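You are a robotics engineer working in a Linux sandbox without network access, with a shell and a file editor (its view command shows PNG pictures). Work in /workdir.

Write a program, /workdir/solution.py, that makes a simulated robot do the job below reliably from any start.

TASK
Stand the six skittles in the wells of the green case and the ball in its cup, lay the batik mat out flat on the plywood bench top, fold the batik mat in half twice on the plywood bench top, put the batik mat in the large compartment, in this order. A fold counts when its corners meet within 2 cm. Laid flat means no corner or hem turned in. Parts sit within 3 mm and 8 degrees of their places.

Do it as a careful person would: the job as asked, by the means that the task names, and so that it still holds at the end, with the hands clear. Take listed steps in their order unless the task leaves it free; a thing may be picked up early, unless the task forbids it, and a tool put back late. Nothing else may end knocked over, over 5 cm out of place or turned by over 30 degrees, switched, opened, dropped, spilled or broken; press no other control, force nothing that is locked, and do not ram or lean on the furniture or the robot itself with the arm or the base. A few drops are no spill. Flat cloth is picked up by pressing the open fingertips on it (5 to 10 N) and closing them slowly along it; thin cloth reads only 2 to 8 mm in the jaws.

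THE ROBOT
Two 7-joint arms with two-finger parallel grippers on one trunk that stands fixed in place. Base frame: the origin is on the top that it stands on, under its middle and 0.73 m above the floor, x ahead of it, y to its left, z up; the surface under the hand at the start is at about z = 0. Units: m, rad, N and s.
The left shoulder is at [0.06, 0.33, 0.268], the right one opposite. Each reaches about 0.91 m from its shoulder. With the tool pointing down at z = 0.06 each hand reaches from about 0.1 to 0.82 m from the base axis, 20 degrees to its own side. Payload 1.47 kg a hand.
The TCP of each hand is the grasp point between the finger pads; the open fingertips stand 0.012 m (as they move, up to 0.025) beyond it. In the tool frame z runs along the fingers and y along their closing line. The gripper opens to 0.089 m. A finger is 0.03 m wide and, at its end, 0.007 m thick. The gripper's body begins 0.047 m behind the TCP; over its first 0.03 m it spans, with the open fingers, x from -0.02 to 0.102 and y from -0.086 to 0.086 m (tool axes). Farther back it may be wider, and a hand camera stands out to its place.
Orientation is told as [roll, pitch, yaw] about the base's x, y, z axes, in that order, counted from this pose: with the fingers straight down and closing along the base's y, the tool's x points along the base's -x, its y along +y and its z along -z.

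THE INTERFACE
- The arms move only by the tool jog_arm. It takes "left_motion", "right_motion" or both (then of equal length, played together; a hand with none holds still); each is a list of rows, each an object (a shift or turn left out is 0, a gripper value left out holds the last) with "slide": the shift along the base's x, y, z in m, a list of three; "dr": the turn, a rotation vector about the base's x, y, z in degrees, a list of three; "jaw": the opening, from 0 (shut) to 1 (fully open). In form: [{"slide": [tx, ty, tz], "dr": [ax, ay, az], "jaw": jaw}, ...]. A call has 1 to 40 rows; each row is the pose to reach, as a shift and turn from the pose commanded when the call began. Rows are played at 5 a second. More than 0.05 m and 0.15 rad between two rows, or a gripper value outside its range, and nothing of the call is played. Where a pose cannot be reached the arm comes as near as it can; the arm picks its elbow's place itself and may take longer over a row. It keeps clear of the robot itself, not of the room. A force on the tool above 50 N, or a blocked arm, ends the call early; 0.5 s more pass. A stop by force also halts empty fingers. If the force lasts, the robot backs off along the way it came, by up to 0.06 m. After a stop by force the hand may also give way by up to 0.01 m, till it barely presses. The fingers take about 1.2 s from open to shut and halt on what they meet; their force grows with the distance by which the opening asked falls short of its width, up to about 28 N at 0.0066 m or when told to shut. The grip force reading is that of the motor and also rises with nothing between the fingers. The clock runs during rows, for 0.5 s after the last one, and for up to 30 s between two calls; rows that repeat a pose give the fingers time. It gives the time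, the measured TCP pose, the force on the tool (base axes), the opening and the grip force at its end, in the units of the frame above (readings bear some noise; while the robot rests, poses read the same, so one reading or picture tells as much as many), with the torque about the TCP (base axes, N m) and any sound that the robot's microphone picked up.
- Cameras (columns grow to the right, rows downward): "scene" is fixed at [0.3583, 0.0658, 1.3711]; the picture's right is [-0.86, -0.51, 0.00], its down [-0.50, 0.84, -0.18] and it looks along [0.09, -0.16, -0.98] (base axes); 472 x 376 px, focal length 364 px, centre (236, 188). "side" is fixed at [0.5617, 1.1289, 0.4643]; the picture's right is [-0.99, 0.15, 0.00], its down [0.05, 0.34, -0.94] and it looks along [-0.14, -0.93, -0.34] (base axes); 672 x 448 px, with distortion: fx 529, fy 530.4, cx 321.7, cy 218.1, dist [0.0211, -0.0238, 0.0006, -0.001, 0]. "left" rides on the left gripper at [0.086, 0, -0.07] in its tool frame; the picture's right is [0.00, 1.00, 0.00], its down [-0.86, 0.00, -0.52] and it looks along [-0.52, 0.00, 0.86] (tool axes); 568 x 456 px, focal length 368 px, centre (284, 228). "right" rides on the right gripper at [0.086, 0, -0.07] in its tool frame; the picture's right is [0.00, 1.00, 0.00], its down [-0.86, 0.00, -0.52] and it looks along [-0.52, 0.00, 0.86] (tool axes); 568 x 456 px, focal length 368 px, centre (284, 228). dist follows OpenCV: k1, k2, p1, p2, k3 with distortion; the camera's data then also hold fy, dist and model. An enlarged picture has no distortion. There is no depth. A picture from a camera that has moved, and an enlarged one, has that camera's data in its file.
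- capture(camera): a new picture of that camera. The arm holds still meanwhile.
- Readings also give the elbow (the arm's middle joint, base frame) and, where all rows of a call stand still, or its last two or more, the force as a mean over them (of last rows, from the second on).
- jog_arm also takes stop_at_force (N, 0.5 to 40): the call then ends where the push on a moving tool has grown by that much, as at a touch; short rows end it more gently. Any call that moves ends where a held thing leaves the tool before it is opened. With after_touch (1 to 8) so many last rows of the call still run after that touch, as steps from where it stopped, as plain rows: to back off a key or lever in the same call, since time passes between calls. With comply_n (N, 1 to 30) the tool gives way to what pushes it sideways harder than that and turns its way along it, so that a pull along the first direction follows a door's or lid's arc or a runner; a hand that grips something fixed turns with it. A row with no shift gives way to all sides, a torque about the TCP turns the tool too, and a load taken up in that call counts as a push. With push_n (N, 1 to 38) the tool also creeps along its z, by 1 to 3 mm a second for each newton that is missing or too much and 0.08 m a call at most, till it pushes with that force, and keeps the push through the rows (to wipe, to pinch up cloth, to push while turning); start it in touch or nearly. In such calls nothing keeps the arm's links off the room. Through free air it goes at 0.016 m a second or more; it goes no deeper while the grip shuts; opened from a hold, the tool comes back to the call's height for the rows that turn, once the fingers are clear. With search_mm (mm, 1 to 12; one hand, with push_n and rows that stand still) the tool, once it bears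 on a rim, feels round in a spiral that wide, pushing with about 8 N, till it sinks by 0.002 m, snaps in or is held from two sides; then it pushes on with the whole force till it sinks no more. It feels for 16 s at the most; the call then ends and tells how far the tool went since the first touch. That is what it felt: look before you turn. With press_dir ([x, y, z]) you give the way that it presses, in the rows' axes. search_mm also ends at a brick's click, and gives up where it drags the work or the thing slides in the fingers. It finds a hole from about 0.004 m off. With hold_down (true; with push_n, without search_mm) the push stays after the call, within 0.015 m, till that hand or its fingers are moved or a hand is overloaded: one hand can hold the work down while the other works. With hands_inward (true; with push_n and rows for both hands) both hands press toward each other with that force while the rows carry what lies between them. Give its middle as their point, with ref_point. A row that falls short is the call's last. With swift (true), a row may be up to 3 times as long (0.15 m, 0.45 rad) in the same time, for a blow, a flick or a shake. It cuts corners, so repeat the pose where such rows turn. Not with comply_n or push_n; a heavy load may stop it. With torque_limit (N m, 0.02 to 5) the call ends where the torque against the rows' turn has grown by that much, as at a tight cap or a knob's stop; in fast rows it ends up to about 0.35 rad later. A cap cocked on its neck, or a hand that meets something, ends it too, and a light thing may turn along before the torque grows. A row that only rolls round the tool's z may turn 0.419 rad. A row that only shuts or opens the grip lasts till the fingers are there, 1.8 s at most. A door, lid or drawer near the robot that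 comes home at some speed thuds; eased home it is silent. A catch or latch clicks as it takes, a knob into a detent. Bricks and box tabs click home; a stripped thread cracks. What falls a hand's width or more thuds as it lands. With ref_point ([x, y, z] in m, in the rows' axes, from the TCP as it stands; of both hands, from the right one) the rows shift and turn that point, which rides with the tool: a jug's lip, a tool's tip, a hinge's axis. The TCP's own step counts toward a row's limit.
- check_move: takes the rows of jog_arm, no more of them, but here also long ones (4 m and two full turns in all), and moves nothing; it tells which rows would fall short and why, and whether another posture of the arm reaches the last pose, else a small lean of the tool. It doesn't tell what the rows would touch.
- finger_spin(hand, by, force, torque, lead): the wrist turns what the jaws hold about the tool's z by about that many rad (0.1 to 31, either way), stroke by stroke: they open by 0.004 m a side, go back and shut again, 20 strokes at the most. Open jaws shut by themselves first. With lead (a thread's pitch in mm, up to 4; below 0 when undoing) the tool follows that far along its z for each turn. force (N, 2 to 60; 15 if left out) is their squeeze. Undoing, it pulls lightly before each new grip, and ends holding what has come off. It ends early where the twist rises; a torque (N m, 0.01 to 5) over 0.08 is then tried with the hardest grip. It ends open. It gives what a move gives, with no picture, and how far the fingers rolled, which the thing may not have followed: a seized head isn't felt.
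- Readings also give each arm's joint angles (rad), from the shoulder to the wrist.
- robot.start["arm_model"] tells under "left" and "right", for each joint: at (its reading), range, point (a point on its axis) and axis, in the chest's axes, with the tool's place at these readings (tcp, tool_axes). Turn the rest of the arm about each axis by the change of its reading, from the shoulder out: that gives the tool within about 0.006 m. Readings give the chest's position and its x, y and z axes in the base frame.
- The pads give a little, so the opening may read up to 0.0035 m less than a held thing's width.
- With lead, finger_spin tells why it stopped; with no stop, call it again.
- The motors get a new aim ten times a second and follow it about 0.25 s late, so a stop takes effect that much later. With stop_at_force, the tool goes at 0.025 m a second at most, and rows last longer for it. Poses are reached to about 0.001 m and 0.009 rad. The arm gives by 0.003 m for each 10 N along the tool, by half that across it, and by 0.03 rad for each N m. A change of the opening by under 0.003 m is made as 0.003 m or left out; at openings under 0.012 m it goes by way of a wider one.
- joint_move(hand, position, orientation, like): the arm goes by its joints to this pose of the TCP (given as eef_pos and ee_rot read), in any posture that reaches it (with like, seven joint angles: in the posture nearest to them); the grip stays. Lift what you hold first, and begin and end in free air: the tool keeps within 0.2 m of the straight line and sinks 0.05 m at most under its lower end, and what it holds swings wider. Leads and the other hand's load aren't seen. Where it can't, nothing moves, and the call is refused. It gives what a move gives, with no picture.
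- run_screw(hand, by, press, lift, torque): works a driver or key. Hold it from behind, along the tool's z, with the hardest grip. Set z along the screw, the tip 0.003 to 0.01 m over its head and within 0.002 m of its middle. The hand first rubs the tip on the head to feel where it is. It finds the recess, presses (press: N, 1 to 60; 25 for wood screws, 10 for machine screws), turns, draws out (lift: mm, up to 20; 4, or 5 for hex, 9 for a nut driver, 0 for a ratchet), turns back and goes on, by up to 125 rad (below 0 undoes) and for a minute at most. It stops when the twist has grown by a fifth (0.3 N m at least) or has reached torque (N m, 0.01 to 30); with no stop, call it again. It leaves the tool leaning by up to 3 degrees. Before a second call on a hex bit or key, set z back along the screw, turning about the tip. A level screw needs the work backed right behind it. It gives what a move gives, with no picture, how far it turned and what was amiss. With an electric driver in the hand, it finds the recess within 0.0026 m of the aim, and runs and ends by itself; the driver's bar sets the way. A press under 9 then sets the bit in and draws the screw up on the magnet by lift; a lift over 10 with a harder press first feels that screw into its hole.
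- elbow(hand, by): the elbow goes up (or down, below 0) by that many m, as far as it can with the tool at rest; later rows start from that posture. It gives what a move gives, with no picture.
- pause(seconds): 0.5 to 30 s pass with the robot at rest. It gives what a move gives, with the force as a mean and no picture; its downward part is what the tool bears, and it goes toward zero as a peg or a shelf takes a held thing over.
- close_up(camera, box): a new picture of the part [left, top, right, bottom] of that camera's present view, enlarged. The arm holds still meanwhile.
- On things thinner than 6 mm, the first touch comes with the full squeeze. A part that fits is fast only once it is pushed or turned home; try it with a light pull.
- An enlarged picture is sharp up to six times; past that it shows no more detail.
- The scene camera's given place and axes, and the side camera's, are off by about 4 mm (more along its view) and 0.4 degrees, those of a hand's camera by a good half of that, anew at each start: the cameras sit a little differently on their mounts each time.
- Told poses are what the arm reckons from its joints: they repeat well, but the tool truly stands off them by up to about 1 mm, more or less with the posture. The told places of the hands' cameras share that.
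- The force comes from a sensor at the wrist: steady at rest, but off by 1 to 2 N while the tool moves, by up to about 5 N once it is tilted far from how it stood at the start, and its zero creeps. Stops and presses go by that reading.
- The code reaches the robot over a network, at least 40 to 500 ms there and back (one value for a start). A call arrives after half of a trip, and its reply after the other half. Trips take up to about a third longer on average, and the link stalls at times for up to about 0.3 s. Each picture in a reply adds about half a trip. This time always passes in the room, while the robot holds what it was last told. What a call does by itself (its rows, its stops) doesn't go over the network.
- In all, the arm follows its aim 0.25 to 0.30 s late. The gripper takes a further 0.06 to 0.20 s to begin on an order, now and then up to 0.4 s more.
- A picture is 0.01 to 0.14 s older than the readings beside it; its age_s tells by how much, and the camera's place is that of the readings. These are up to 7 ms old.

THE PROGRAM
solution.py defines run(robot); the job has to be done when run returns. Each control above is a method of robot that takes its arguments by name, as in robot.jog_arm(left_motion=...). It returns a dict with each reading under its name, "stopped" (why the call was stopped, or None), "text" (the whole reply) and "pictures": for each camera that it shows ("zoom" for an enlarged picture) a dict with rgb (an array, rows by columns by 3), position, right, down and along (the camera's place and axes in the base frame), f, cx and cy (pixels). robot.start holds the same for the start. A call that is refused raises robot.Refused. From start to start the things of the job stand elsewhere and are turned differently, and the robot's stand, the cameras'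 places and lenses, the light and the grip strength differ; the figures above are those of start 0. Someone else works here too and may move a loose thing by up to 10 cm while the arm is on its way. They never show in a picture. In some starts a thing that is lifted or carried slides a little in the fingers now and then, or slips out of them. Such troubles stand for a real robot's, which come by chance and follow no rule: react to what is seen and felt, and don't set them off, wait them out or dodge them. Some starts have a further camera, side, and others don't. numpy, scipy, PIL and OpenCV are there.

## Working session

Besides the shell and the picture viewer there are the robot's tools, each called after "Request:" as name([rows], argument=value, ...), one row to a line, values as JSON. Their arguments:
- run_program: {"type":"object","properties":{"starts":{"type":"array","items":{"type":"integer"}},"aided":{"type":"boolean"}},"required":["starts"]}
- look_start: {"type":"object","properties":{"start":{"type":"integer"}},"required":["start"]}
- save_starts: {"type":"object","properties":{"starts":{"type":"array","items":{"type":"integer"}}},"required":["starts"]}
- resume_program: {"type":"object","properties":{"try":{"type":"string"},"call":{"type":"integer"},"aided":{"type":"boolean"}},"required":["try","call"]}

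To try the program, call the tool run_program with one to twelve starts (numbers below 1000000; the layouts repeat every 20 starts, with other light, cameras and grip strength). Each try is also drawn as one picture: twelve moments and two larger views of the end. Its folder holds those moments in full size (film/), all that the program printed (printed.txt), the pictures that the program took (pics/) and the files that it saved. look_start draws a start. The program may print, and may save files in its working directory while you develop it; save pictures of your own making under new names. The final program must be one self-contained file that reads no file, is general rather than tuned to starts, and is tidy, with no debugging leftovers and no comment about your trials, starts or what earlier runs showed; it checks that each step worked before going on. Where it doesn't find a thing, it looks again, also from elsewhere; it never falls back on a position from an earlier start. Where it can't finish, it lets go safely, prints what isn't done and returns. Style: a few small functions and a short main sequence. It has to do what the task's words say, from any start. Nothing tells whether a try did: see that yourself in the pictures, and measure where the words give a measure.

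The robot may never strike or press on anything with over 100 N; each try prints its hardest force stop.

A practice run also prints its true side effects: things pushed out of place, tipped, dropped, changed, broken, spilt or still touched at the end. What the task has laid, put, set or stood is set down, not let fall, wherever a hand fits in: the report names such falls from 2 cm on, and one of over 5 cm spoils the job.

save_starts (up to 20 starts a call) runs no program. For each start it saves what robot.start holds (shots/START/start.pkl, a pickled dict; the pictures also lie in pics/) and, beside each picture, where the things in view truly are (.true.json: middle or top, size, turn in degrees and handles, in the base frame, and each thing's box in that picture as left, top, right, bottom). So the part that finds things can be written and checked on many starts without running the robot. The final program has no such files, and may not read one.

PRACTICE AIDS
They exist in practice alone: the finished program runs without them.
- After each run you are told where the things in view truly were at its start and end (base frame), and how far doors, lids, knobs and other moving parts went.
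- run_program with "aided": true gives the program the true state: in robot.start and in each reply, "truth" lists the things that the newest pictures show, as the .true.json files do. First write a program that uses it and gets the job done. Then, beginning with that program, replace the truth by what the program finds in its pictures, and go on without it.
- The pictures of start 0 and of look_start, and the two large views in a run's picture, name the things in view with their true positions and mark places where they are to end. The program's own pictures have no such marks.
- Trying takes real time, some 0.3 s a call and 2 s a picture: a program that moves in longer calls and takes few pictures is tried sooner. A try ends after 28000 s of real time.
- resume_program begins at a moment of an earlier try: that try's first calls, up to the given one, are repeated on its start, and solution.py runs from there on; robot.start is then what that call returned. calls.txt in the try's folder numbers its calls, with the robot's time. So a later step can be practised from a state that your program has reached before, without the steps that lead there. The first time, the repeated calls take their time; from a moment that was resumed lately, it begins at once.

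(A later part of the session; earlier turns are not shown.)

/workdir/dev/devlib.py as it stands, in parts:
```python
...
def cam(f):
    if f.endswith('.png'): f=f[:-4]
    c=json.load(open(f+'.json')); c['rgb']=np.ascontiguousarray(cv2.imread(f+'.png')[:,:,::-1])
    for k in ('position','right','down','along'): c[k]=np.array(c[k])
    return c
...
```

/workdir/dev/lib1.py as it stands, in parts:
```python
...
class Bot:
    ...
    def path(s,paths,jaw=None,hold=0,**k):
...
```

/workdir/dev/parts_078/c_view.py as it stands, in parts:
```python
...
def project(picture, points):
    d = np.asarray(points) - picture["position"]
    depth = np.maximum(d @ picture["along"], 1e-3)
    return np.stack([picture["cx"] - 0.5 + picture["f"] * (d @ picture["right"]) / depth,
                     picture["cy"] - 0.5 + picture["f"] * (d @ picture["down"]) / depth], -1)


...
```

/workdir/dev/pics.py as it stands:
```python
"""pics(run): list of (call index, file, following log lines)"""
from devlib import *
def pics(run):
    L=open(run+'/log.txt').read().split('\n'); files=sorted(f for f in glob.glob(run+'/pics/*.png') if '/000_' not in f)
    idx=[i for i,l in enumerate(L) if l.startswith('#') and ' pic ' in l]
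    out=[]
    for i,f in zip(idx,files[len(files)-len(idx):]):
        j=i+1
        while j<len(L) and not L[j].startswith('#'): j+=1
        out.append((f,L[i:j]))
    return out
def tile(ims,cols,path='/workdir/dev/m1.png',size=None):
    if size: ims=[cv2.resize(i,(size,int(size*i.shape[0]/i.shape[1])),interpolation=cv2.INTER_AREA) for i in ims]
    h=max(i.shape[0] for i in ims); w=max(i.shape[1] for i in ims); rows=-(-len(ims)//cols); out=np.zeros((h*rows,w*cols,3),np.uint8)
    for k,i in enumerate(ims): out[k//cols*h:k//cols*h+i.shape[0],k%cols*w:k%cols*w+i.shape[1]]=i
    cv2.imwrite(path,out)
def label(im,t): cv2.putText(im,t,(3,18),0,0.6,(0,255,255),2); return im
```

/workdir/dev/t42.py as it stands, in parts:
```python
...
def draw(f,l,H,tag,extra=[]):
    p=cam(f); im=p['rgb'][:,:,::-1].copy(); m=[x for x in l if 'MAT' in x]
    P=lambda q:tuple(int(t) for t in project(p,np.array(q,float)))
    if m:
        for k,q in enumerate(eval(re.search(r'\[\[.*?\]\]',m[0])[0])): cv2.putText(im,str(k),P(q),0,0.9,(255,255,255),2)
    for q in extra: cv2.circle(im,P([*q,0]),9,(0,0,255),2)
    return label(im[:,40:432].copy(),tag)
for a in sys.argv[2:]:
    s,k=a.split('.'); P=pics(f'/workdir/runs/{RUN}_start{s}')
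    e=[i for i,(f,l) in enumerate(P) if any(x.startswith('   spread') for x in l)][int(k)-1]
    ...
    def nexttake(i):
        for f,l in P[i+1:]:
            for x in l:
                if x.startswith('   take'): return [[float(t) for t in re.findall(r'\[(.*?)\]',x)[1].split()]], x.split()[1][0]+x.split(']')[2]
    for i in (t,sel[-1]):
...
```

Request:
run_program(starts=[0,1,2,3,4,5,6,7,8,9,10,11], aided=true)

```text
start 0: the program ran to its end; ended at 370 s after 172 calls; force stops 0; side effects: game mat is still touched; picture: runs/079_start0/film.png
truly, at the start (base frame, m): green game case middle [0.752, 0.179, 0.012], turned 23.0 degrees; red ball middle [0.829, 0.266, 0.02], turned 23.0 degrees; wooden skittle middle [0.667, 0.149, 0.041], turned 23.0 degrees; wooden skittle middle [0.727, 0.18, 0.041], turned 23.0 degrees; wooden skittle middle [0.792, 0.201, 0.041], turned 23.0 degrees; wooden skittle middle [0.636, 0.234, 0.041], turned 23.0 degrees; wooden skittle middle [0.701, 0.255, 0.041], turned 23.0 degrees; wooden skittle middle [0.762, 0.286, 0.041], turned 23.0 degrees; batik mat middle [0.32, 0.183, 0.023], its own corners [[0.356, 0.086, 0.001], [0.202, 0.17, 0.005], [0.237, 0.152, 0.013], [0.426, 0.185, 0.001]], 24% lying open; plywood bench top top [0.546, -0.058, 0.0], turned -180.0 degrees; large compartment top [0.733, 0.224, 0.004], turned 23.0 degrees
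truly, at the end (base frame, m): green game case middle [0.752, 0.179, 0.012], turned 23.0 degrees; red ball middle [0.829, 0.266, 0.02], turned 23.0 degrees; wooden skittle middle [0.667, 0.149, 0.041], turned 23.0 degrees; wooden skittle middle [0.727, 0.18, 0.041], turned 23.0 degrees; wooden skittle middle [0.792, 0.201, 0.041], turned 23.0 degrees; wooden skittle middle [0.636, 0.234, 0.041], turned 23.0 degrees; wooden skittle middle [0.701, 0.255, 0.041], turned 23.0 degrees; wooden skittle middle [0.762, 0.286, 0.041], turned 23.0 degrees; batik mat middle [0.396, -0.063, 0.013], its own corners [[0.35, 0.049, 0.007], [0.498, -0.188, 0.002], [0.426, -0.223, 0.002], [0.307, 0.044, 0.035]], 45% lying open; plywood bench top top [0.546, -0.058, 0.0], turned -180.0 degrees; large compartment top [0.733, 0.224, 0.004], turned 23.0 degrees; toy kettle middle [0.315, -0.038, -0.283], turned -165.0 degrees; yellow knob middle [0.251, 0.05, -0.293], turned -180.0 degrees; kettle lid middle [0.316, 0.047, -0.29], turned -180.0 degrees; pan support middle [0.218, -0.038, -0.286], turned -180.0 degrees; blue knob middle [0.191, 0.05, -0.293], turned -180.0 degrees
t d t <a move ended early (stopped in row 27 ( S!63@118  d t d p t d p KeyError('dev time limit')

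start 1: the program ran to its end; ended at 356 s after 180 calls; force stops 0; side effects: game mat is still touched; picture: runs/079_start1/film.png
truly, at the start (base frame, m): green game case middle [0.67, 0.118, 0.012], turned -121.0 degrees; red ball middle [0.659, 0.002, 0.02], turned -121.0 degrees; wooden skittle middle [0.721, 0.193, 0.041], turned -121.0 degrees; wooden skittle middle [0.69, 0.132, 0.041], turned -121.0 degrees; wooden skittle middle [0.651, 0.076, 0.041], turned -121.0 degrees; wooden skittle middle [0.795, 0.142, 0.041], turned -121.0 degrees; wooden skittle middle [0.756, 0.086, 0.041], turned -121.0 degrees; wooden skittle middle [0.725, 0.025, 0.041], turned -121.0 degrees; batik mat middle [0.402, 0.193, 0.02], its own corners [[0.424, 0.097, 0.001], [0.299, 0.166, 0.007], [0.273, 0.288, 0.001], [0.489, 0.212, 0.003]], 28% lying open; plywood bench top top [0.546, -0.058, 0.0], turned -180.0 degrees; large compartment top [0.712, 0.093, 0.004], turned -121.0 degrees
truly, at the end (base frame, m): green game case middle [0.67, 0.118, 0.012], turned -121.0 degrees; red ball middle [0.659, 0.002, 0.02], turned -121.0 degrees; wooden skittle middle [0.721, 0.193, 0.041], turned -121.0 degrees; wooden skittle middle [0.69, 0.132, 0.041], turned -121.0 degrees; wooden skittle middle [0.651, 0.076, 0.041], turned -121.0 degrees; wooden skittle middle [0.795, 0.142, 0.041], turned -121.0 degrees; wooden skittle middle [0.756, 0.086, 0.041], turned -121.0 degrees; wooden skittle middle [0.725, 0.025, 0.041], turned -121.0 degrees; batik mat middle [0.346, -0.158, 0.026], its own corners [[0.358, -0.003, 0.028], [0.363, -0.109, 0.04], [0.373, -0.318, 0.043], [0.358, -0.035, 0.028]], 21% lying open; plywood bench top top [0.546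, -0.058, 0.0], turned -180.0 degrees; large compartment top [0.712, 0.093, 0.004], turned -121.0 degrees; kettle lid middle [0.316, 0.047, -0.29], turned -180.0 degrees; toy stove body middle [0.526, 0.002, -0.266], turned 180.0 degrees; yellow knob middle [0.251, 0.05, -0.293], turned 180.0 degrees; steel jig middle [0.526, 0.002, -0.292], turned -180.0 degrees; kettle tray middle [0.226, 0.002, -0.298], turned -180.0 degrees
d t t t <the mat slipped out of the fingers> S!94@224  t t t KeyError('dev time limit')

start 2: the program ran to its end; ended at 361 s after 192 calls; force stops 0; side effects: none; picture: runs/079_start2/film.png
truly, at the start (base frame, m): green game case middle [0.739, 0.164, 0.012], turned 15.0 degrees; red ball middle [0.828, 0.239, 0.02], turned 15.0 degrees; wooden skittle middle [0.651, 0.146, 0.041], turned 15.0 degrees; wooden skittle middle [0.715, 0.168, 0.041], turned 15.0 degrees; wooden skittle middle [0.782, 0.181, 0.041], turned 15.0 degrees; wooden skittle middle [0.633, 0.235, 0.041], turned 15.0 degrees; wooden skittle middle [0.7, 0.247, 0.041], turned 15.0 degrees; wooden skittle middle [0.764, 0.269, 0.041], turned 15.0 degrees; batik mat middle [0.324, 0.147, 0.021], its own corners [[0.401, 0.094, 0.001], [0.233, 0.108, 0.004], [0.307, 0.098, 0.045], [0.437, 0.228, 0.001]], 24% lying open; plywood bench top top [0.546, -0.058, 0.0], turned -180.0 degrees; large compartment top [0.727, 0.211, 0.004], turned 15.0 degrees
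truly, at the end (base frame, m): green game case middle [0.739, 0.164, 0.012], turned 15.0 degrees; red ball middle [0.828, 0.239, 0.02], turned 15.0 degrees; wooden skittle middle [0.651, 0.146, 0.041], turned 15.0 degrees; wooden skittle middle [0.715, 0.168, 0.041], turned 15.0 degrees; wooden skittle middle [0.782, 0.181, 0.041], turned 15.0 degrees; wooden skittle middle [0.633, 0.235, 0.041], turned 15.0 degrees; wooden skittle middle [0.7, 0.247, 0.041], turned 15.0 degrees; wooden skittle middle [0.764, 0.269, 0.041], turned 15.0 degrees; batik mat middle [0.4, -0.075, 0.009], its own corners [[0.398, 0.097, 0.009], [0.447, -0.286, 0.002], [0.324, -0.1, 0.001], [0.439, 0.14, 0.013]], 42% lying open; plywood bench top top [0.546, -0.058, 0.0], turned -180.0 degrees; large compartment top [0.727, 0.211, 0.004], turned 15.0 degrees
t t t t t t d t d <the mat slipped out of the fingers> S!46@361  KeyError('dev time limit')

start 3: the program ran to its end; ended at 337 s after 172 calls; force stops 0; side effects: game mat is still touched; picture: runs/079_start3/film.png
truly, at the start (base frame, m): green game case middle [0.736, 0.163, 0.012], turned 98.0 degrees; red ball middle [0.673, 0.261, 0.02], turned 98.0 degrees; wooden skittle middle [0.743, 0.073, 0.041], turned 98.0 degrees; wooden skittle middle [0.729, 0.14, 0.041], turned 98.0 degrees; wooden skittle middle [0.725, 0.208, 0.041], turned 98.0 degrees; wooden skittle middle [0.653, 0.067, 0.041], turned 98.0 degrees; wooden skittle middle [0.649, 0.135, 0.041], turned 98.0 degrees; wooden skittle middle [0.635, 0.201, 0.041], turned 98.0 degrees; batik mat middle [0.325, 0.119, 0.024], its own corners [[0.391, 0.056, 0.001], [0.235, 0.086, 0.001], [0.296, 0.063, 0.032], [0.433, 0.178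, 0.001]], 22% lying open; plywood bench top top [0.546, -0.058, 0.0], turned -180.0 degrees; large compartment top [0.688, 0.157, 0.004], turned 98.0 degrees
truly, at the end (base frame, m): green game case middle [0.736, 0.163, 0.012], turned 98.0 degrees; red ball middle [0.673, 0.261, 0.02], turned 98.0 degrees; wooden skittle middle [0.743, 0.073, 0.041], turned 98.0 degrees; wooden skittle middle [0.729, 0.14, 0.041], turned 98.0 degrees; wooden skittle middle [0.725, 0.208, 0.041], turned 98.0 degrees; wooden skittle middle [0.653, 0.067, 0.041], turned 98.0 degrees; wooden skittle middle [0.649, 0.135, 0.041], turned 98.0 degrees; wooden skittle middle [0.635, 0.201, 0.041], turned 98.0 degrees; batik mat middle [0.35, -0.13, 0.015], its own corners [[0.411, -0.285, 0.003], [0.383, 0.016, 0.001], [0.227, 0.086, 0.029], [0.5, -0.18, 0.008]], 39% lying open; plywood bench top top [0.546, -0.058, 0.0], turned -180.0 degrees; large compartment top [0.688, 0.157, 0.004], turned 98.0 degrees; yellow knob middle [0.251, 0.05, -0.293], turned -180.0 degrees; blue knob middle [0.191, 0.05, -0.293], turned -180.0 degrees; kettle lid middle [0.316, 0.047, -0.29], turned -180.0 degrees; kettle tray middle [0.226, 0.002, -0.298], turned -180.0 degrees; green knob middle [0.131, 0.05, -0.293], turned -180.0 degrees
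d p t d p t t t t d KeyError('dev time limit')

start 4: the program ran to its end; ended at 337 s after 153 calls; force stops 0; side effects: game mat is still touched; picture: runs/079_start4/film.png
truly, at the start (base frame, m): green game case middle [0.697, 0.163, 0.012], turned 106.0 degrees; red ball middle [0.619, 0.25, 0.02], turned 106.0 degrees; wooden skittle middle [0.717, 0.075, 0.041], turned 106.0 degrees; wooden skittle middle [0.694, 0.139, 0.041], turned 106.0 degrees; wooden skittle middle [0.679, 0.206, 0.041], turned 106.0 degrees; wooden skittle middle [0.63, 0.055, 0.041], turned 106.0 degrees; wooden skittle middle [0.615, 0.122, 0.041], turned 106.0 degrees; wooden skittle middle [0.591, 0.186, 0.041], turned 106.0 degrees; batik mat middle [0.346, 0.2, 0.026], its own corners [[0.374, 0.107, 0.001], [0.243, 0.173, 0.016], [0.29, 0.169, 0.051], [0.44, 0.221, 0.001]], 21% lying open; plywood bench top top [0.546, -0.058, 0.0], turned -180.0 degrees; large compartment top [0.65, 0.15, 0.004], turned 106.0 degrees; teal t-shirt middle [0.895, -0.201, 0.032], its own corners (two of the hem, then the upper outer ends) [[0.891, -0.122, 0.001], [0.899, -0.194, 0.001], [0.797, -0.25, 0.001], [0.972, -0.146, 0.001]], the middle of its top edge [0.873, -0.284, 0.005], 20% lying open
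truly, at the end (base frame, m): green game case middle [0.697, 0.163, 0.012], turned 106.0 degrees; red ball middle [0.619, 0.25, 0.02], turned 106.0 degrees; wooden skittle middle [0.717, 0.075, 0.041], turned 106.0 degrees; wooden skittle middle [0.694, 0.139, 0.041], turned 106.0 degrees; wooden skittle middle [0.679, 0.206, 0.041], turned 106.0 degrees; wooden skittle middle [0.63, 0.055, 0.041], turned 106.0 degrees; wooden skittle middle [0.615, 0.122, 0.041], turned 106.0 degrees; wooden skittle middle [0.591, 0.186, 0.041], turned 106.0 degrees; batik mat middle [0.355, -0.103, 0.008], its own corners [[0.239, 0.015, 0.003], [0.389, -0.269, 0.031], [0.505, -0.271, 0.003], [0.351, 0.065, 0.002]], 56% lying open; plywood bench top top [0.546, -0.058, 0.0], turned -180.0 degrees; large compartment top [0.65, 0.15, 0.004], turned 106.0 degrees; kettle tray middle [0.226, 0.002, -0.298], turned -180.0 degrees
t d p t d p t d KeyError('dev time limit')

start 5: the program ran to its end; ended at 374 s after 203 calls; force stops 0; side effects: none; picture: runs/079_start5/film.png
truly, at the start (base frame, m): green game case middle [0.713, 0.185, 0.012], turned -62.0 degrees; red ball middle [0.806, 0.115, 0.02], turned -62.0 degrees; wooden skittle middle [0.675, 0.267, 0.041], turned -62.0 degrees; wooden skittle middle [0.712, 0.209, 0.041], turned -62.0 degrees; wooden skittle middle [0.739, 0.147, 0.041], turned -62.0 degrees; wooden skittle middle [0.757, 0.304, 0.041], turned -62.0 degrees; wooden skittle middle [0.785, 0.242, 0.041], turned -62.0 degrees; wooden skittle middle [0.821, 0.184, 0.041], turned -62.0 degrees; batik mat middle [0.378, 0.125, 0.019], its own corners [[0.401, 0.021, 0.001], [0.266, 0.122, 0.002], [0.347, 0.109, 0.033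], [0.472, 0.089, 0.001]], 27% lying open; plywood bench top top [0.546, -0.058, 0.0], turned -180.0 degrees; large compartment top [0.756, 0.208, 0.004], turned -62.0 degrees
truly, at the end (base frame, m): green game case middle [0.713, 0.185, 0.012], turned -62.0 degrees; red ball middle [0.806, 0.115, 0.02], turned -62.0 degrees; wooden skittle middle [0.675, 0.267, 0.041], turned -62.0 degrees; wooden skittle middle [0.712, 0.209, 0.041], turned -62.0 degrees; wooden skittle middle [0.739, 0.147, 0.041], turned -62.0 degrees; wooden skittle middle [0.757, 0.304, 0.041], turned -62.0 degrees; wooden skittle middle [0.785, 0.242, 0.041], turned -62.0 degrees; wooden skittle middle [0.821, 0.184, 0.041], turned -62.0 degrees; batik mat middle [0.429, -0.075, 0.002], its own corners [[0.208, 0.052, 0.001], [0.385, -0.323, 0.001], [0.65, -0.203, 0.002], [0.474, 0.16, 0.014]], 98% lying open; plywood bench top top [0.546, -0.058, 0.0], turned -180.0 degrees; large compartment top [0.756, 0.208, 0.004], turned -62.0 degrees
t d p t d p S!11@283  S!10@330  S!10@373  KeyError('dev time limit')

start 6: the program ran to its end; ended at 348 s after 165 calls; force stops 0; side effects: game mat is still touched; picture: runs/079_start6/film.png
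truly, at the start (base frame, m): green game case middle [0.662, 0.142, 0.012], turned 123.0 degrees; red ball middle [0.563, 0.203, 0.02], turned 123.0 degrees; wooden skittle middle [0.707, 0.064, 0.041], turned 123.0 degrees; wooden skittle middle [0.666, 0.118, 0.041], turned 123.0 degrees; wooden skittle middle [0.633, 0.178, 0.041], turned 123.0 degrees; wooden skittle middle [0.628, 0.019, 0.041], turned 123.0 degrees; wooden skittle middle [0.596, 0.079, 0.041], turned 123.0 degrees; wooden skittle middle [0.555, 0.134, 0.041], turned 123.0 degrees; batik mat middle [0.382, 0.223, 0.024], its own corners [[0.395, 0.164, 0.001], [0.288, 0.248, 0.009], [0.334, 0.202, 0.045], [0.497, 0.197, 0.003]], 24% lying open; plywood bench top top [0.546, -0.058, 0.0], turned -180.0 degrees; large compartment top [0.621, 0.116, 0.004], turned 123.0 degrees
truly, at the end (base frame, m): green game case middle [0.662, 0.142, 0.012], turned 123.0 degrees; red ball middle [0.563, 0.203, 0.02], turned 123.0 degrees; wooden skittle middle [0.707, 0.064, 0.041], turned 123.0 degrees; wooden skittle middle [0.666, 0.118, 0.041], turned 123.0 degrees; wooden skittle middle [0.633, 0.178, 0.041], turned 123.0 degrees; wooden skittle middle [0.628, 0.019, 0.041], turned 123.0 degrees; wooden skittle middle [0.596, 0.079, 0.041], turned 123.0 degrees; wooden skittle middle [0.555, 0.134, 0.041], turned 123.0 degrees; batik mat middle [0.312, -0.127, 0.017], its own corners [[0.329, 0.024, 0.011], [0.392, -0.343, 0.001], [0.385, -0.156, 0.014], [0.198, 0.052, 0.002]], 37% lying open; plywood bench top top [0.546, -0.058, 0.0], turned -180.0 degrees; large compartment top [0.621, 0.116, 0.004], turned 123.0 degrees; blue knob middle [0.191, 0.05, -0.293], turned 180.0 degrees; yellow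 knob middle [0.251, 0.05, -0.293], turned 180.0 degrees; pan support middle [0.218, -0.038, -0.286], turned -180.0 degrees; green knob middle [0.131, 0.05, -0.293], turned 180.0 degrees; kettle tray middle [0.226, 0.002, -0.298], turned -180.0 degrees
d p t d p t d p t d KeyError('dev time limit')

start 7: the program ran to its end; ended at 342 s after 178 calls; force stops 0; side effects: game mat is still touched; picture: runs/079_start7/film.png
truly, at the start (base frame, m): green game case middle [0.729, 0.181, 0.012], turned 165.0 degrees; red ball middle [0.615, 0.159, 0.02], turned 165.0 degrees; wooden skittle middle [0.815, 0.154, 0.041], turned 165.0 degrees; wooden skittle middle [0.748, 0.166, 0.041], turned 165.0 degrees; wooden skittle middle [0.683, 0.188, 0.041], turned 165.0 degrees; wooden skittle middle [0.788, 0.068, 0.041], turned 165.0 degrees; wooden skittle middle [0.723, 0.09, 0.041], turned 165.0 degrees; wooden skittle middle [0.656, 0.102, 0.041], turned 165.0 degrees; batik mat middle [0.335, 0.125, 0.023], its own corners [[0.357, 0.07, 0.001], [0.234, 0.123, 0.002], [0.301, 0.097, 0.042], [0.459, 0.107, 0.003]], 22% lying open; plywood bench top top [0.546, -0.058, 0.0], turned -180.0 degrees; large compartment top [0.717, 0.134, 0.004], turned 165.0 degrees
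truly, at the end (base frame, m): green game case middle [0.729, 0.181, 0.012], turned 165.0 degrees; red ball middle [0.615, 0.159, 0.02], turned 165.0 degrees; wooden skittle middle [0.815, 0.154, 0.041], turned 165.0 degrees; wooden skittle middle [0.748, 0.166, 0.041], turned 165.0 degrees; wooden skittle middle [0.683, 0.188, 0.041], turned 165.0 degrees; wooden skittle middle [0.788, 0.068, 0.041], turned 165.0 degrees; wooden skittle middle [0.723, 0.09, 0.041], turned 165.0 degrees; wooden skittle middle [0.656, 0.102, 0.041], turned 165.0 degrees; batik mat middle [0.365, 0.052, 0.021], its own corners [[0.359, 0.234, 0.087], [0.318, -0.113, 0.001], [0.457, -0.098, 0.024], [0.404, 0.17, 0.002]], 34% lying open; plywood bench top top [0.546, -0.058, 0.0], turned -180.0 degrees; large compartment top [0.717, 0.134, 0.004], turned 165.0 degrees; yellow order tray middle [0.181, -0.078, -0.182], turned 180.0 degrees; toy kettle middle [0.315, -0.038, -0.283], turned -165.0 degrees; toy stove body middle [0.526, 0.002, -0.266], turned 180.0 degrees; steel jig middle [0.526, 0.002, -0.292], turned -180.0 degrees; kettle lid middle [0.316, 0.047, -0.29], turned -180.0 degrees
t <a move ended early (stopped in row 5 (r S!56@70  d p t d p t d t t KeyError('dev time limit')

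start 8: the program ran to its end; ended at 339 s after 159 calls; force stops 0; side effects: game mat is still touched; picture: runs/079_start8/film.png
truly, at the start (base frame, m): green game case middle [0.733, 0.167, 0.012], turned 45.0 degrees; red ball middle [0.772, 0.277, 0.02], turned 45.0 degrees; wooden skittle middle [0.665, 0.108, 0.041], turned 45.0 degrees; wooden skittle middle [0.71, 0.159, 0.041], turned 45.0 degrees; wooden skittle middle [0.762, 0.203, 0.041], turned 45.0 degrees; wooden skittle middle [0.606, 0.175, 0.041], turned 45.0 degrees; wooden skittle middle [0.658, 0.219, 0.041], turned 45.0 degrees; wooden skittle middle [0.702, 0.271, 0.041], turned 45.0 degrees; batik mat middle [0.406, 0.116, 0.022], its own corners [[0.473, 0.056, 0.001], [0.313, 0.05, 0.022], [0.36, 0.042, 0.047], [0.457, 0.191, 0.001]], 21% lying open; plywood bench top top [0.546, -0.058, 0.0], turned -180.0 degrees; large compartment top [0.699, 0.202, 0.004], turned 45.0 degrees
truly, at the end (base frame, m): green game case middle [0.733, 0.167, 0.012], turned 45.0 degrees; red ball middle [0.772, 0.277, 0.02], turned 45.0 degrees; wooden skittle middle [0.665, 0.108, 0.041], turned 45.0 degrees; wooden skittle middle [0.71, 0.159, 0.041], turned 45.0 degrees; wooden skittle middle [0.762, 0.203, 0.041], turned 45.0 degrees; wooden skittle middle [0.606, 0.175, 0.041], turned 45.0 degrees; wooden skittle middle [0.658, 0.219, 0.041], turned 45.0 degrees; wooden skittle middle [0.702, 0.271, 0.041], turned 45.0 degrees; batik mat middle [0.337, -0.111, 0.015], its own corners [[0.521, -0.167, 0.001], [0.232, 0.041, 0.001], [0.358, 0.013, 0.007], [0.383, -0.295, 0.039]], 44% lying open; plywood bench top top [0.546, -0.058, 0.0], turned -180.0 degrees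; large compartment top [0.699, 0.202, 0.004], turned 45.0 degrees
d t t d p t t d KeyError('dev time limit')

start 9: the program ran to its end; ended at 352 s after 179 calls; force stops 0; side effects: game mat is still touched; picture: runs/079_start9/film.png
truly, at the start (base frame, m): green game case middle [0.706, 0.209, 0.012], turned -177.0 degrees; red ball middle [0.605, 0.153, 0.02], turned -177.0 degrees; wooden skittle middle [0.797, 0.209, 0.041], turned -177.0 degrees; wooden skittle middle [0.729, 0.2, 0.041], turned -177.0 degrees; wooden skittle middle [0.661, 0.201, 0.041], turned -177.0 degrees; wooden skittle middle [0.797, 0.119, 0.041], turned -177.0 degrees; wooden skittle middle [0.729, 0.12, 0.041], turned -177.0 degrees; wooden skittle middle [0.661, 0.111, 0.041], turned -177.0 degrees; batik mat middle [0.361, 0.127, 0.021], its own corners [[0.419, 0.076, 0.002], [0.281, 0.091, 0.003], [0.323, 0.128, 0.052], [0.474, 0.17, 0.001]], 22% lying open; plywood bench top top [0.546, -0.058, 0.0], turned -180.0 degrees; large compartment top [0.709, 0.161, 0.004], turned -177.0 degrees
truly, at the end (base frame, m): green game case middle [0.706, 0.209, 0.012], turned -177.0 degrees; red ball middle [0.605, 0.153, 0.02], turned -177.0 degrees; wooden skittle middle [0.797, 0.209, 0.041], turned -177.0 degrees; wooden skittle middle [0.729, 0.2, 0.041], turned -177.0 degrees; wooden skittle middle [0.661, 0.201, 0.041], turned -177.0 degrees; wooden skittle middle [0.797, 0.119, 0.041], turned -177.0 degrees; wooden skittle middle [0.729, 0.12, 0.041], turned -177.0 degrees; wooden skittle middle [0.661, 0.111, 0.041], turned -177.0 degrees; batik mat middle [0.358, -0.144, 0.016], its own corners [[0.25, 0.038, 0.05], [0.459, -0.29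, 0.009], [0.409, -0.35, 0.029], [0.371, -0.021, 0.001]], 28% lying open; plywood bench top top [0.546, -0.058, 0.0], turned -180.0 degrees; large compartment top [0.709, 0.161, 0.004], turned -177.0 degrees; yellow knob middle [0.251, 0.05, -0.293], turned -180.0 degrees; blue knob middle [0.191, 0.05, -0.293], turned -180.0 degrees; pan support middle [0.218, -0.038, -0.286], turned -180.0 degrees; kettle lid middle [0.316, 0.047, -0.29], turned -180.0 degrees; kettle tray middle [0.226, 0.002, -0.298], turned -180.0 degrees
t t d p t t t t t d KeyError('dev time limit')

start 10: the program ran to its end; ended at 284 s after 144 calls; force stops 0; side effects: game mat is still touched; picture: runs/079_start10/film.png
truly, at the start (base frame, m): green game case middle [0.667, 0.127, 0.012], turned 172.0 degrees; red ball middle [0.556, 0.092, 0.02], turned 172.0 degrees; wooden skittle middle [0.755, 0.11, 0.041], turned 172.0 degrees; wooden skittle middle [0.687, 0.114, 0.041], turned 172.0 degrees; wooden skittle middle [0.621, 0.129, 0.041], turned 172.0 degrees; wooden skittle middle [0.738, 0.022, 0.041], turned 172.0 degrees; wooden skittle middle [0.672, 0.036, 0.041], turned 172.0 degrees; wooden skittle middle [0.604, 0.04, 0.041], turned 172.0 degrees; batik mat middle [0.438, 0.165, 0.021], its own corners [[0.494, 0.091, 0.001], [0.332, 0.145, 0.001], [0.384, 0.111, 0.019], [0.538, 0.197, 0.001]], 22% lying open; plywood bench top top [0.546, -0.058, 0.0], turned -180.0 degrees; large compartment top [0.66, 0.079, 0.004], turned 172.0 degrees
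truly, at the end (base frame, m): green game case middle [0.667, 0.127, 0.012], turned 172.0 degrees; red ball middle [0.556, 0.092, 0.02], turned 172.0 degrees; wooden skittle middle [0.755, 0.11, 0.041], turned 172.0 degrees; wooden skittle middle [0.687, 0.114, 0.041], turned 172.0 degrees; wooden skittle middle [0.621, 0.129, 0.041], turned 172.0 degrees; wooden skittle middle [0.738, 0.022, 0.041], turned 172.0 degrees; wooden skittle middle [0.672, 0.036, 0.041], turned 172.0 degrees; wooden skittle middle [0.604, 0.04, 0.041], turned 172.0 degrees; batik mat middle [0.332, 0.056, 0.12], its own corners [[0.311, -0.057, 0.001], [0.369, 0.08, 0.186], [0.404, 0.065, 0.119], [0.284, 0.038, 0.001]], 15% lying open; plywood bench top top [0.546, -0.058, 0.0], turned -180.0 degrees; large compartment top [0.66, 0.079, 0.004], turned 172.0 degrees
t d t d t t <the mat could not be pinched> Trouble('a move ended early (it fell short)')

start 11: the program ran to its end; ended at 344 s after 153 calls; force stops 0; side effects: game mat is still touched; picture: runs/079_start11/film.png
truly, at the start (base frame, m): green game case middle [0.716, 0.14, 0.012], turned 112.0 degrees; red ball middle [0.631, 0.219, 0.02], turned 112.0 degrees; wooden skittle middle [0.745, 0.055, 0.041], turned 112.0 degrees; wooden skittle middle [0.715, 0.116, 0.041], turned 112.0 degrees; wooden skittle middle [0.694, 0.181, 0.041], turned 112.0 degrees; wooden skittle middle [0.659, 0.026, 0.041], turned 112.0 degrees; wooden skittle middle [0.639, 0.091, 0.041], turned 112.0 degrees; wooden skittle middle [0.609, 0.152, 0.041], turned 112.0 degrees; batik mat middle [0.422, 0.143, 0.022], its own corners [[0.476, 0.079, 0.001], [0.336, 0.08, 0.002], [0.38, 0.086, 0.047],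 [0.533, 0.174, 0.022]], 20% lying open; plywood bench top top [0.546, -0.058, 0.0], turned -180.0 degrees; large compartment top [0.671, 0.122, 0.004], turned 112.0 degrees
truly, at the end (base frame, m): green game case middle [0.716, 0.14, 0.012], turned 112.0 degrees; red ball middle [0.631, 0.219, 0.02], turned 112.0 degrees; wooden skittle middle [0.745, 0.055, 0.041], turned 112.0 degrees; wooden skittle middle [0.715, 0.116, 0.041], turned 112.0 degrees; wooden skittle middle [0.694, 0.181, 0.041], turned 112.0 degrees; wooden skittle middle [0.659, 0.026, 0.041], turned 112.0 degrees; wooden skittle middle [0.639, 0.091, 0.041], turned 112.0 degrees; wooden skittle middle [0.609, 0.152, 0.041], turned 112.0 degrees; batik mat middle [0.44, -0.157, 0.025], its own corners [[0.444, 0.045, 0.023], [0.434, -0.168, 0.001], [0.415, -0.221, 0.067], [0.412, -0.066, 0.006]], 33% lying open; plywood bench top top [0.546, -0.058, 0.0], turned -180.0 degrees; large compartment top [0.671, 0.122, 0.004], turned 112.0 degrees
t t t t t <joint_move was refused: it found no way S!78@281  t KeyError('dev time limit')
```

```bash
cd /workdir; cat > dev/t43.py <<'EOF'
import sys,re; sys.path.insert(0,'/workdir/dev')
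from pics import *
ims=[]; RUN=sys.argv[1]; N=int(sys.argv[2])
for s in sys.argv[3:]:
    P=pics(f'/workdir/runs/{RUN}_start{s}'); row=[]
    for i,(f,l) in enumerate(P):
        if not any(x.startswith('    area') for x in l): continue
        p=cam(f); im=p['rgb'][:,:,::-1].copy(); m=[x for x in l if 'MAT' in x]
        Q=lambda q:tuple(int(t) for t in project(p,np.array(q,float)))
        if m:
            for k,q in enumerate(eval(re.search(r'\[\[.*?\]\]',m[0])[0])): cv2.putText(im,str(k),Q(q),0,0.9,(255,255,255),2)
        for x in (P[i+1][1] if i+1<len(P) else []):
            if x.startswith('   take'): cv2.circle(im,Q([*[float(t) for t in re.findall(r'\[(.*?)\]',x)[1].split()],0]),9,(0,0,255),2)
        tag=' '.join(x.split()[0]+' '+x.split()[-1][:4] for x in l if x.startswith(('   tail','   peak','   edge')))
        row.append(label(im[:,40:432].copy(),f'{s} '+tag))
    row=row[:N]; ims+=row+[np.zeros_like(row[0])]*(N-len(row))
tile(ims,min(N,8),size=250)
EOF
python3 dev/t43.py 079 8 0 2 4 6 3 5 7 9
```

```text
(no output)
```

View /workdir/dev/m1.png

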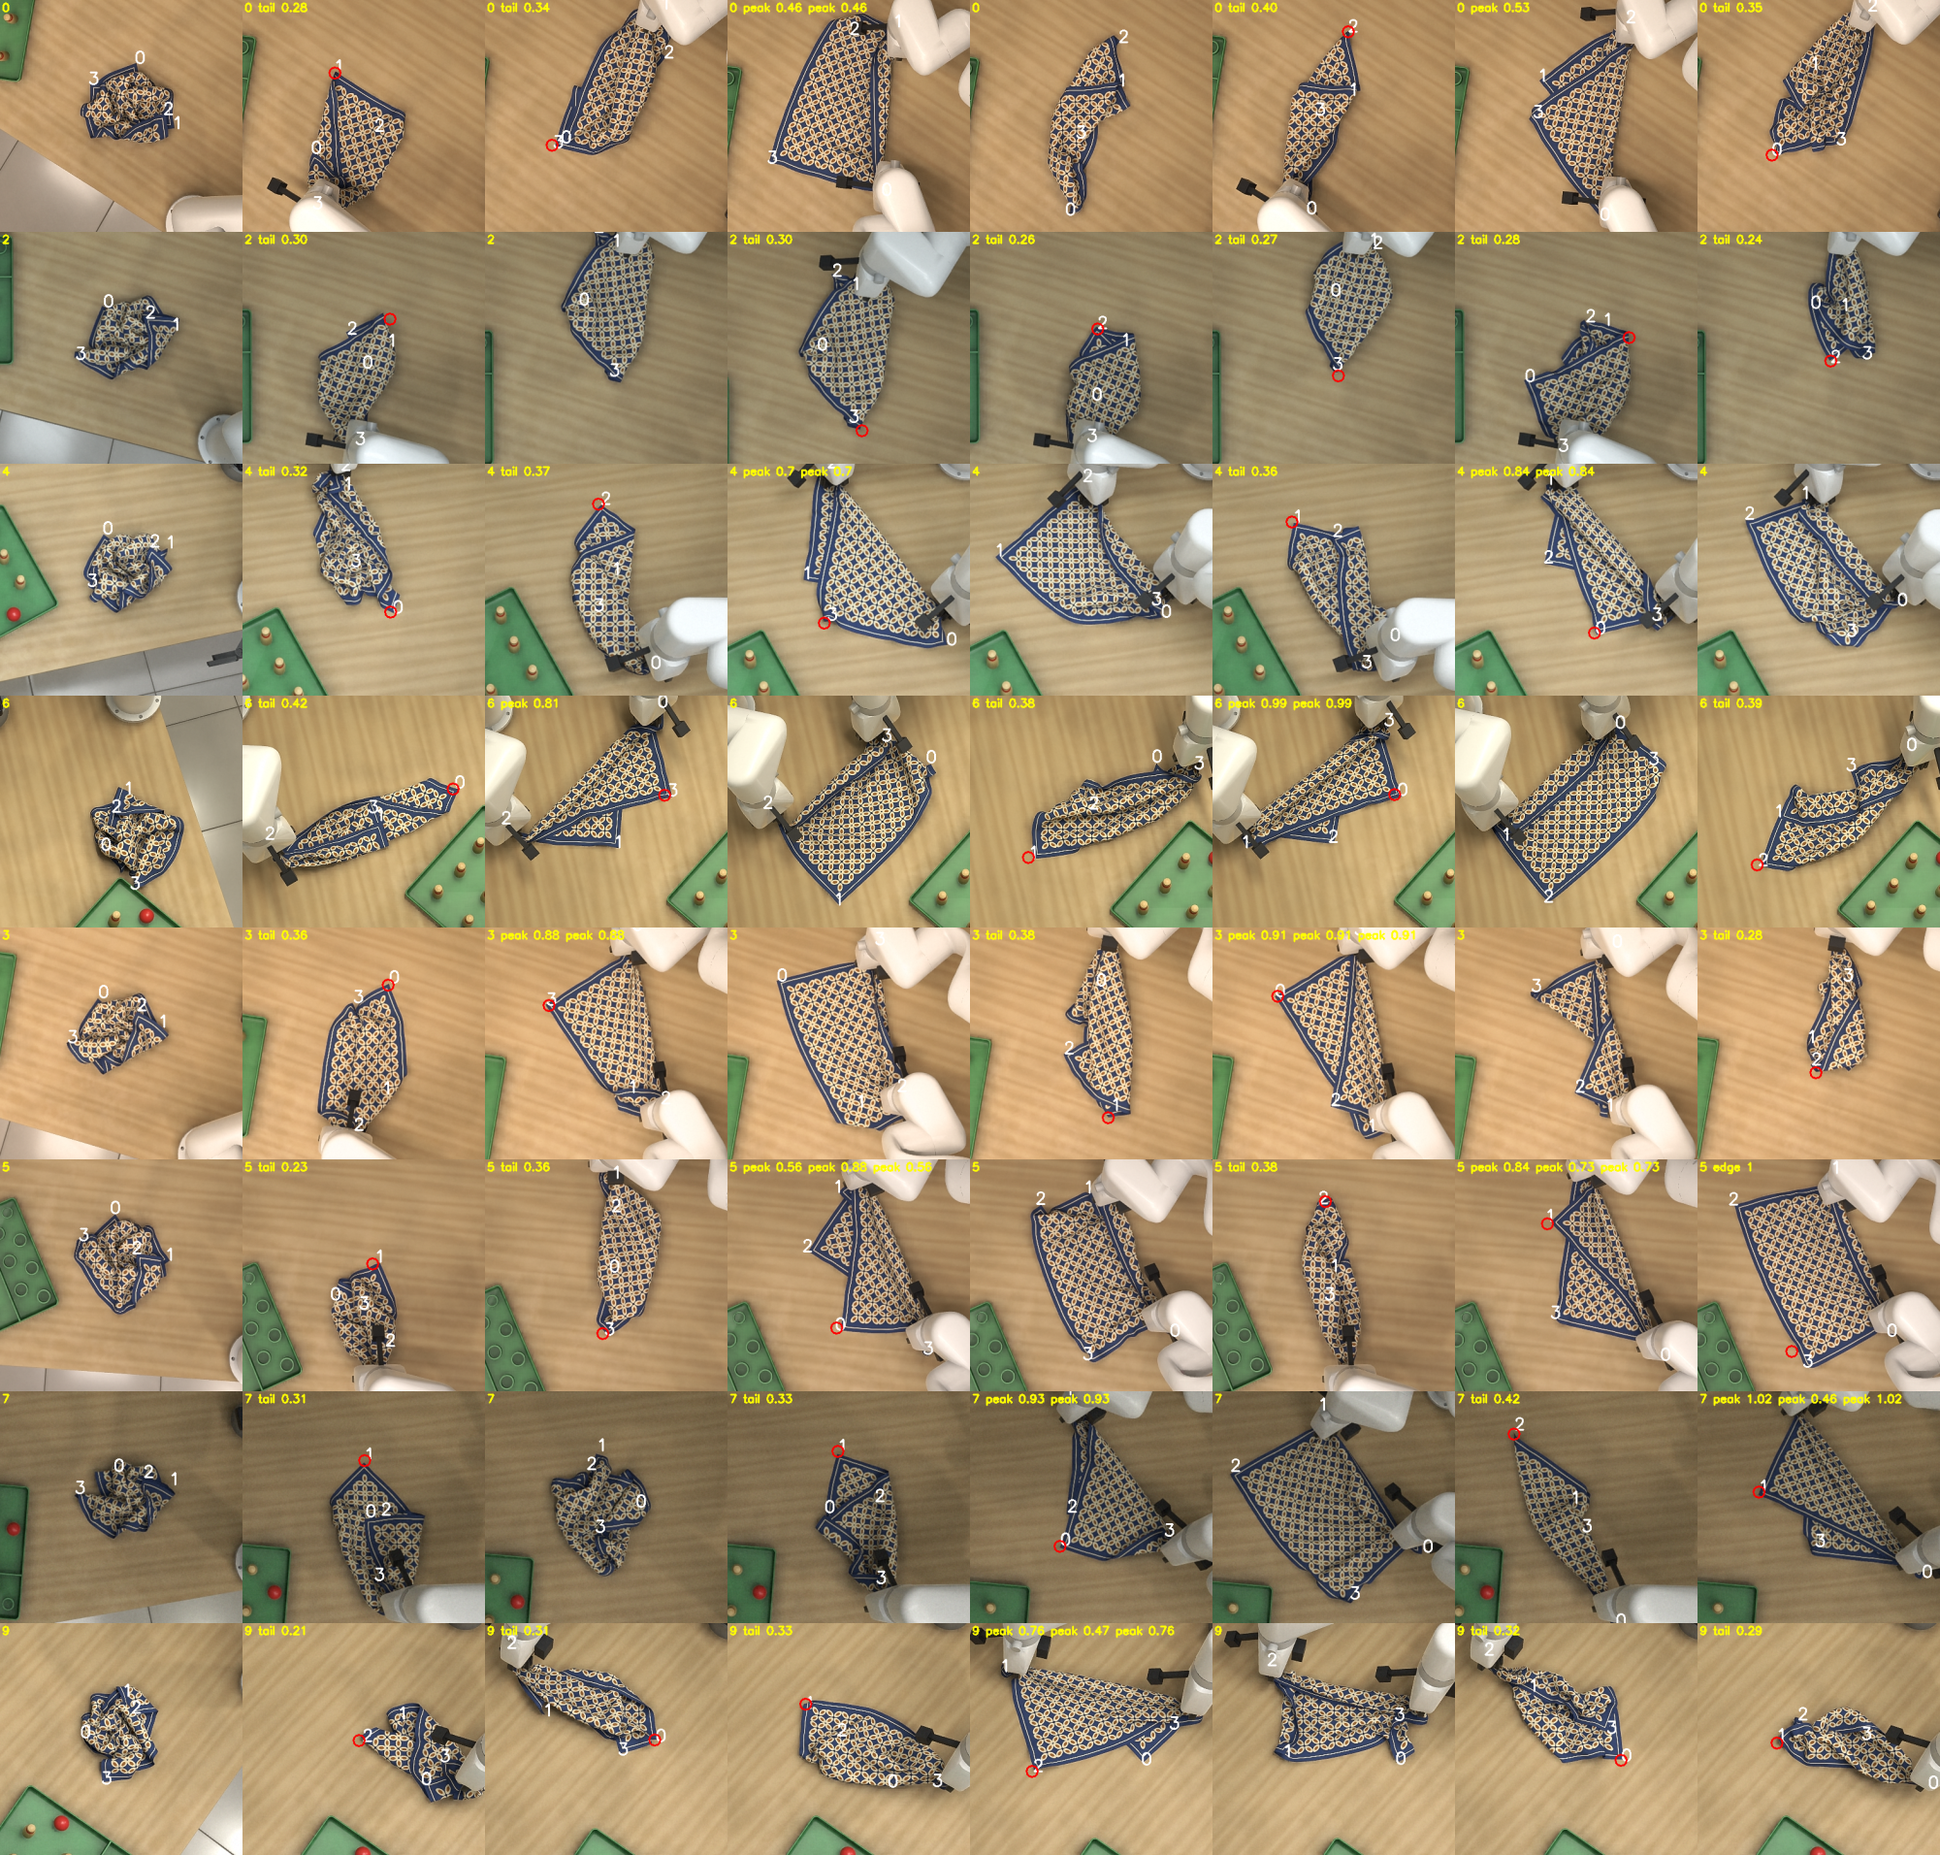

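```bash
cd /workdir; for s in 6 4 7; do echo == $s; grep -E -A1 "^   span" runs/079_start$s/log.txt | grep -v "^--" | cut -c1-150; done; sed -n '/^   peak/,/^   span/p' runs/079_start6/log.txt | head -24 | cut -c1-210; cat > /tmp/v.py <<'EOF'
import sys,re; sys.path.insert(0,'/workdir/dev')
from pics import *
ims=[]
for s,ks in ((6,(2,3,5,6)),(4,(3,4,6,7))):
    P=[(f,l) for f,l in pics(f'/workdir/runs/079_start{s}') if any(x.startswith('    area') for x in l)]
    for k in ks: ims.append(cv2.imread(P[k][0]))
tile(ims,4,size=472)
EOF
python3 /tmp/v.py
```

```text
== 6
   span 0.418114147093829
   MAT  [[0.272, 0.098, 0.233], [0.386, -0.173, 0.101], [0.454, -0.303, 0.28], [0.346, -0.026, 0.096]] open 0.17 top 0.293 {}
   span 0.3077385416225924
   MAT  [[0.235, 0.037, 0.064], [0.526, -0.225, 0.056], [0.431, -0.252, 0.281], [0.317, 0.056, 0.238]] open 0.19 top 0.29 {}
   span 0.40511394693345226
   MAT  [[0.324, -0.034, 0.091], [0.488, -0.282, 0.226], [0.394, -0.16, 0.111], [0.307, 0.092, 0.237]] open 0.26 top 0.296 {}
   span 0.3225574212446522
   MAT  [[0.291, 0.062, 0.239], [0.484, -0.243, 0.227], [0.442, -0.28, 0.038], [0.274, 0.071, 0.065]] open 0.16 top 0.287 {}
   span 0.38208623372217954
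   MAT  [[0.27, 0.07, 0.237], [0.366, -0.177, 0.102], [0.476, -0.292, 0.225], [0.342, -0.036, 0.09]] open 0.21 top 0.285 {}
   span 0.28063889609246967
   MAT  [[0.225, -0.01, 0.084], [0.443, -0.267, 0.046], [0.463, -0.243, 0.223], [0.321, 0.05, 0.244]] open 0.15 top 0.293 {}
   span 0.3930238415160078
   MAT  [[0.321, -0.031, 0.092], [0.49, -0.295, 0.241], [0.369, -0.157, 0.124], [0.3, 0.098, 0.241]] open 0.28 top 0.293 {}
== 4
   span 0.40199552236312286
   MAT  [[0.302, 0.115, 0.237], [0.421, -0.125, 0.087], [0.458, -0.316, 0.246], [0.384, -0.041, 0.065]] open 0.16 top 0.293 {}
   span 0.28925096369761677
   MAT  [[0.286, 0.077, 0.08], [0.465, -0.212, 0.022], [0.455, -0.273, 0.269], [0.362, 0.043, 0.232]] open 0.16 top 0.312 {}
   span 0.38685680813448275
   MAT  [[0.346, 0.002, 0.096], [0.492, -0.276, 0.24], [0.42, -0.146, 0.118], [0.341, 0.089, 0.232]] open 0.26 top 0.293 {}
   span 0.29417459101696736
   MAT  [[0.318, 0.04, 0.229], [0.47, -0.229, 0.237], [0.445, -0.275, 0.069], [0.26, 0.046, 0.071]] open 0.21 top 0.286 {}
   span 0.3220740442817459
   MAT  [[0.323, 0.051, 0.231], [0.489, -0.232, 0.237], [0.45, -0.287, 0.086], [0.273, 0.031, 0.079]] open 0.18 top 0.287 {}
== 7
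   span 0.3895573641968535
   MAT  [[0.404, -0.053, 0.087], [0.51, -0.306, 0.279], [0.416, -0.088, 0.121], [0.35, 0.068, 0.281]] open 0.17 top 0.307 {}
   span 0.3045695651242914
   MAT  [[0.335, 0.108, 0.277], [0.49, -0.268, 0.274], [0.492, -0.237, 0.025], [0.36, 0.092, 0.057]] open 0.13 top 0.289 {}
   span 0.43232854404954574
   MAT  [[0.308, 0.167, 0.276], [0.464, -0.147, 0.089], [0.522, -0.328, 0.271], [0.395, -0.01, 0.1]] open 0.13 top 0.288 {}
   span 0.29949033373382855
   MAT  [[0.342, 0.102, 0.268], [0.497, -0.242, 0.235], [0.492, -0.204, 0.067], [0.366, 0.071, 0.055]] open 0.17 top 0.285 {}
   span 0.32637821618484286
   MAT  [[0.334, 0.082, 0.287], [0.495, -0.261, 0.238], [0.471, -0.213, 0.064], [0.38, 0.104, 0.171]] open 0.22 top 0.287 {}
   peak left [0.386 0.035] 1.0 0.364 0.81
#36 t74.1 jog_a L [0.205 0.036 0.05 ] r[   0    0 -155] F[-0.4, -0.1, 0.2] o39.6 c0.20 s-0.0
#37 t75.7 jog_a L [0.204 0.036 0.19 ] r[   0    0 -155] F[-0.4, -0.1, -0.1] o39.6 c0.25 s-0.2
#38 t78.3 joint L [0.344 0.    0.19 ] r[  0   0 130] F[-0.2, -0.5, -0.1] o39.6 c0.21 s-0.0
#39 t79.3 jog_a L [ 0.343 -0.     0.17 ] r[  0   0 130] F[-0.4, -0.2, -0.2] o39.6 c0.21 s-0.0
#40 pic {'camera': 'left'}
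   take left [0.386 0.035] -> [0.379 0.022] -135 1.0 True
#41 t81.4 jog_a L [ 0.339 -0.018  0.058] r[  0   0 135] F[-0.3, -0.5, 0.0] o39.6 c0.19 s0.0
#42 t83.3 jog_a L [ 0.34  -0.017  0.029] r[  0   0 135] F[-0.3, -0.6, 0.0] o39.6 c0.19 s0.0
#43 t85.1 jog_a L [ 0.341 -0.018  0.026] r[  0   0 135] F[-1.9, 0.5, 7.7] o40.5 c0.19 s0.0
#44 t94.5 jog_a L [ 0.342 -0.018  0.026] r[  0   0 135] F[-0.2, 0.5, 7.0] o3.2 c0.19 s0.0
#45 t96.0 jog_a L [ 0.34  -0.017  0.044] r[  0   0 135] F[-0.1, -1.0, -0.2] o2.4 c0.19 s0.0
#46 t97.2 jog_a L [ 0.34  -0.016  0.119] r[  0   0 135] F[0.0, -0.5, 0.0] o2.4 c0.20 s0.0 R [ 0.375 -0.329  0.119] r[   0    0 -155] F[-0.7, 0.1, -0.5] o2.8 c0.05 s0.7
#47 t100.0 jog_a L [0.328 0.033 0.301] r[   0    0 -155] F[-0.1, -0.8, -0.2] o2.4 c0.23 s-0.0 R [ 0.453 -0.233  0.3  ] r[   0    0 -155] F[0.0, 0.0, -0.2] o2.8 c0.07 s0.8
#48 t101.6 jog_a L [0.324 0.04  0.302] r[   0    0 -155] F[0.2, -2.4, -0.2] o2.4 c0.24 s-0.0 R [ 0.455 -0.239  0.3  ] r[   0    0 -155] F[-0.9, 2.0, -0.2] o3.2 c0.07 s0.8 stopped in row 1 (right hand): the forc
   span 0.3077385416225924
   peak left [0.386 0.041] 1.0 0.364 0.99
   peak left [0.386 0.041] 1.0 0.364 0.99
#78 t167.6 jog_a L [0.209 0.031 0.05 ] r[   0    0 -155] F[-0.3, -0.4, -0.1] o40.5 c0.20 s-0.0
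#79 t169.2 jog_a L [0.208 0.031 0.189] r[   0    0 -155] F[-0.6, -0.1, -0.1] o40.5 c0.26 s-0.1
#80 t171.8 joint L [0.348 0.001 0.189] r[  0   0 136] F[-0.3, -0.3, -0.1] o40.5 c0.21 s0.0
#81 t172.8 jog_a L [0.347 0.002 0.171] r[  0   0 136] F[-0.2, -0.1, -0.5] o40.5 c0.21 s0.0
#82 pic {'camera': 'left'}
   take left [0.386 0.041] -> [0.379 0.028] -130 1.0 True
```

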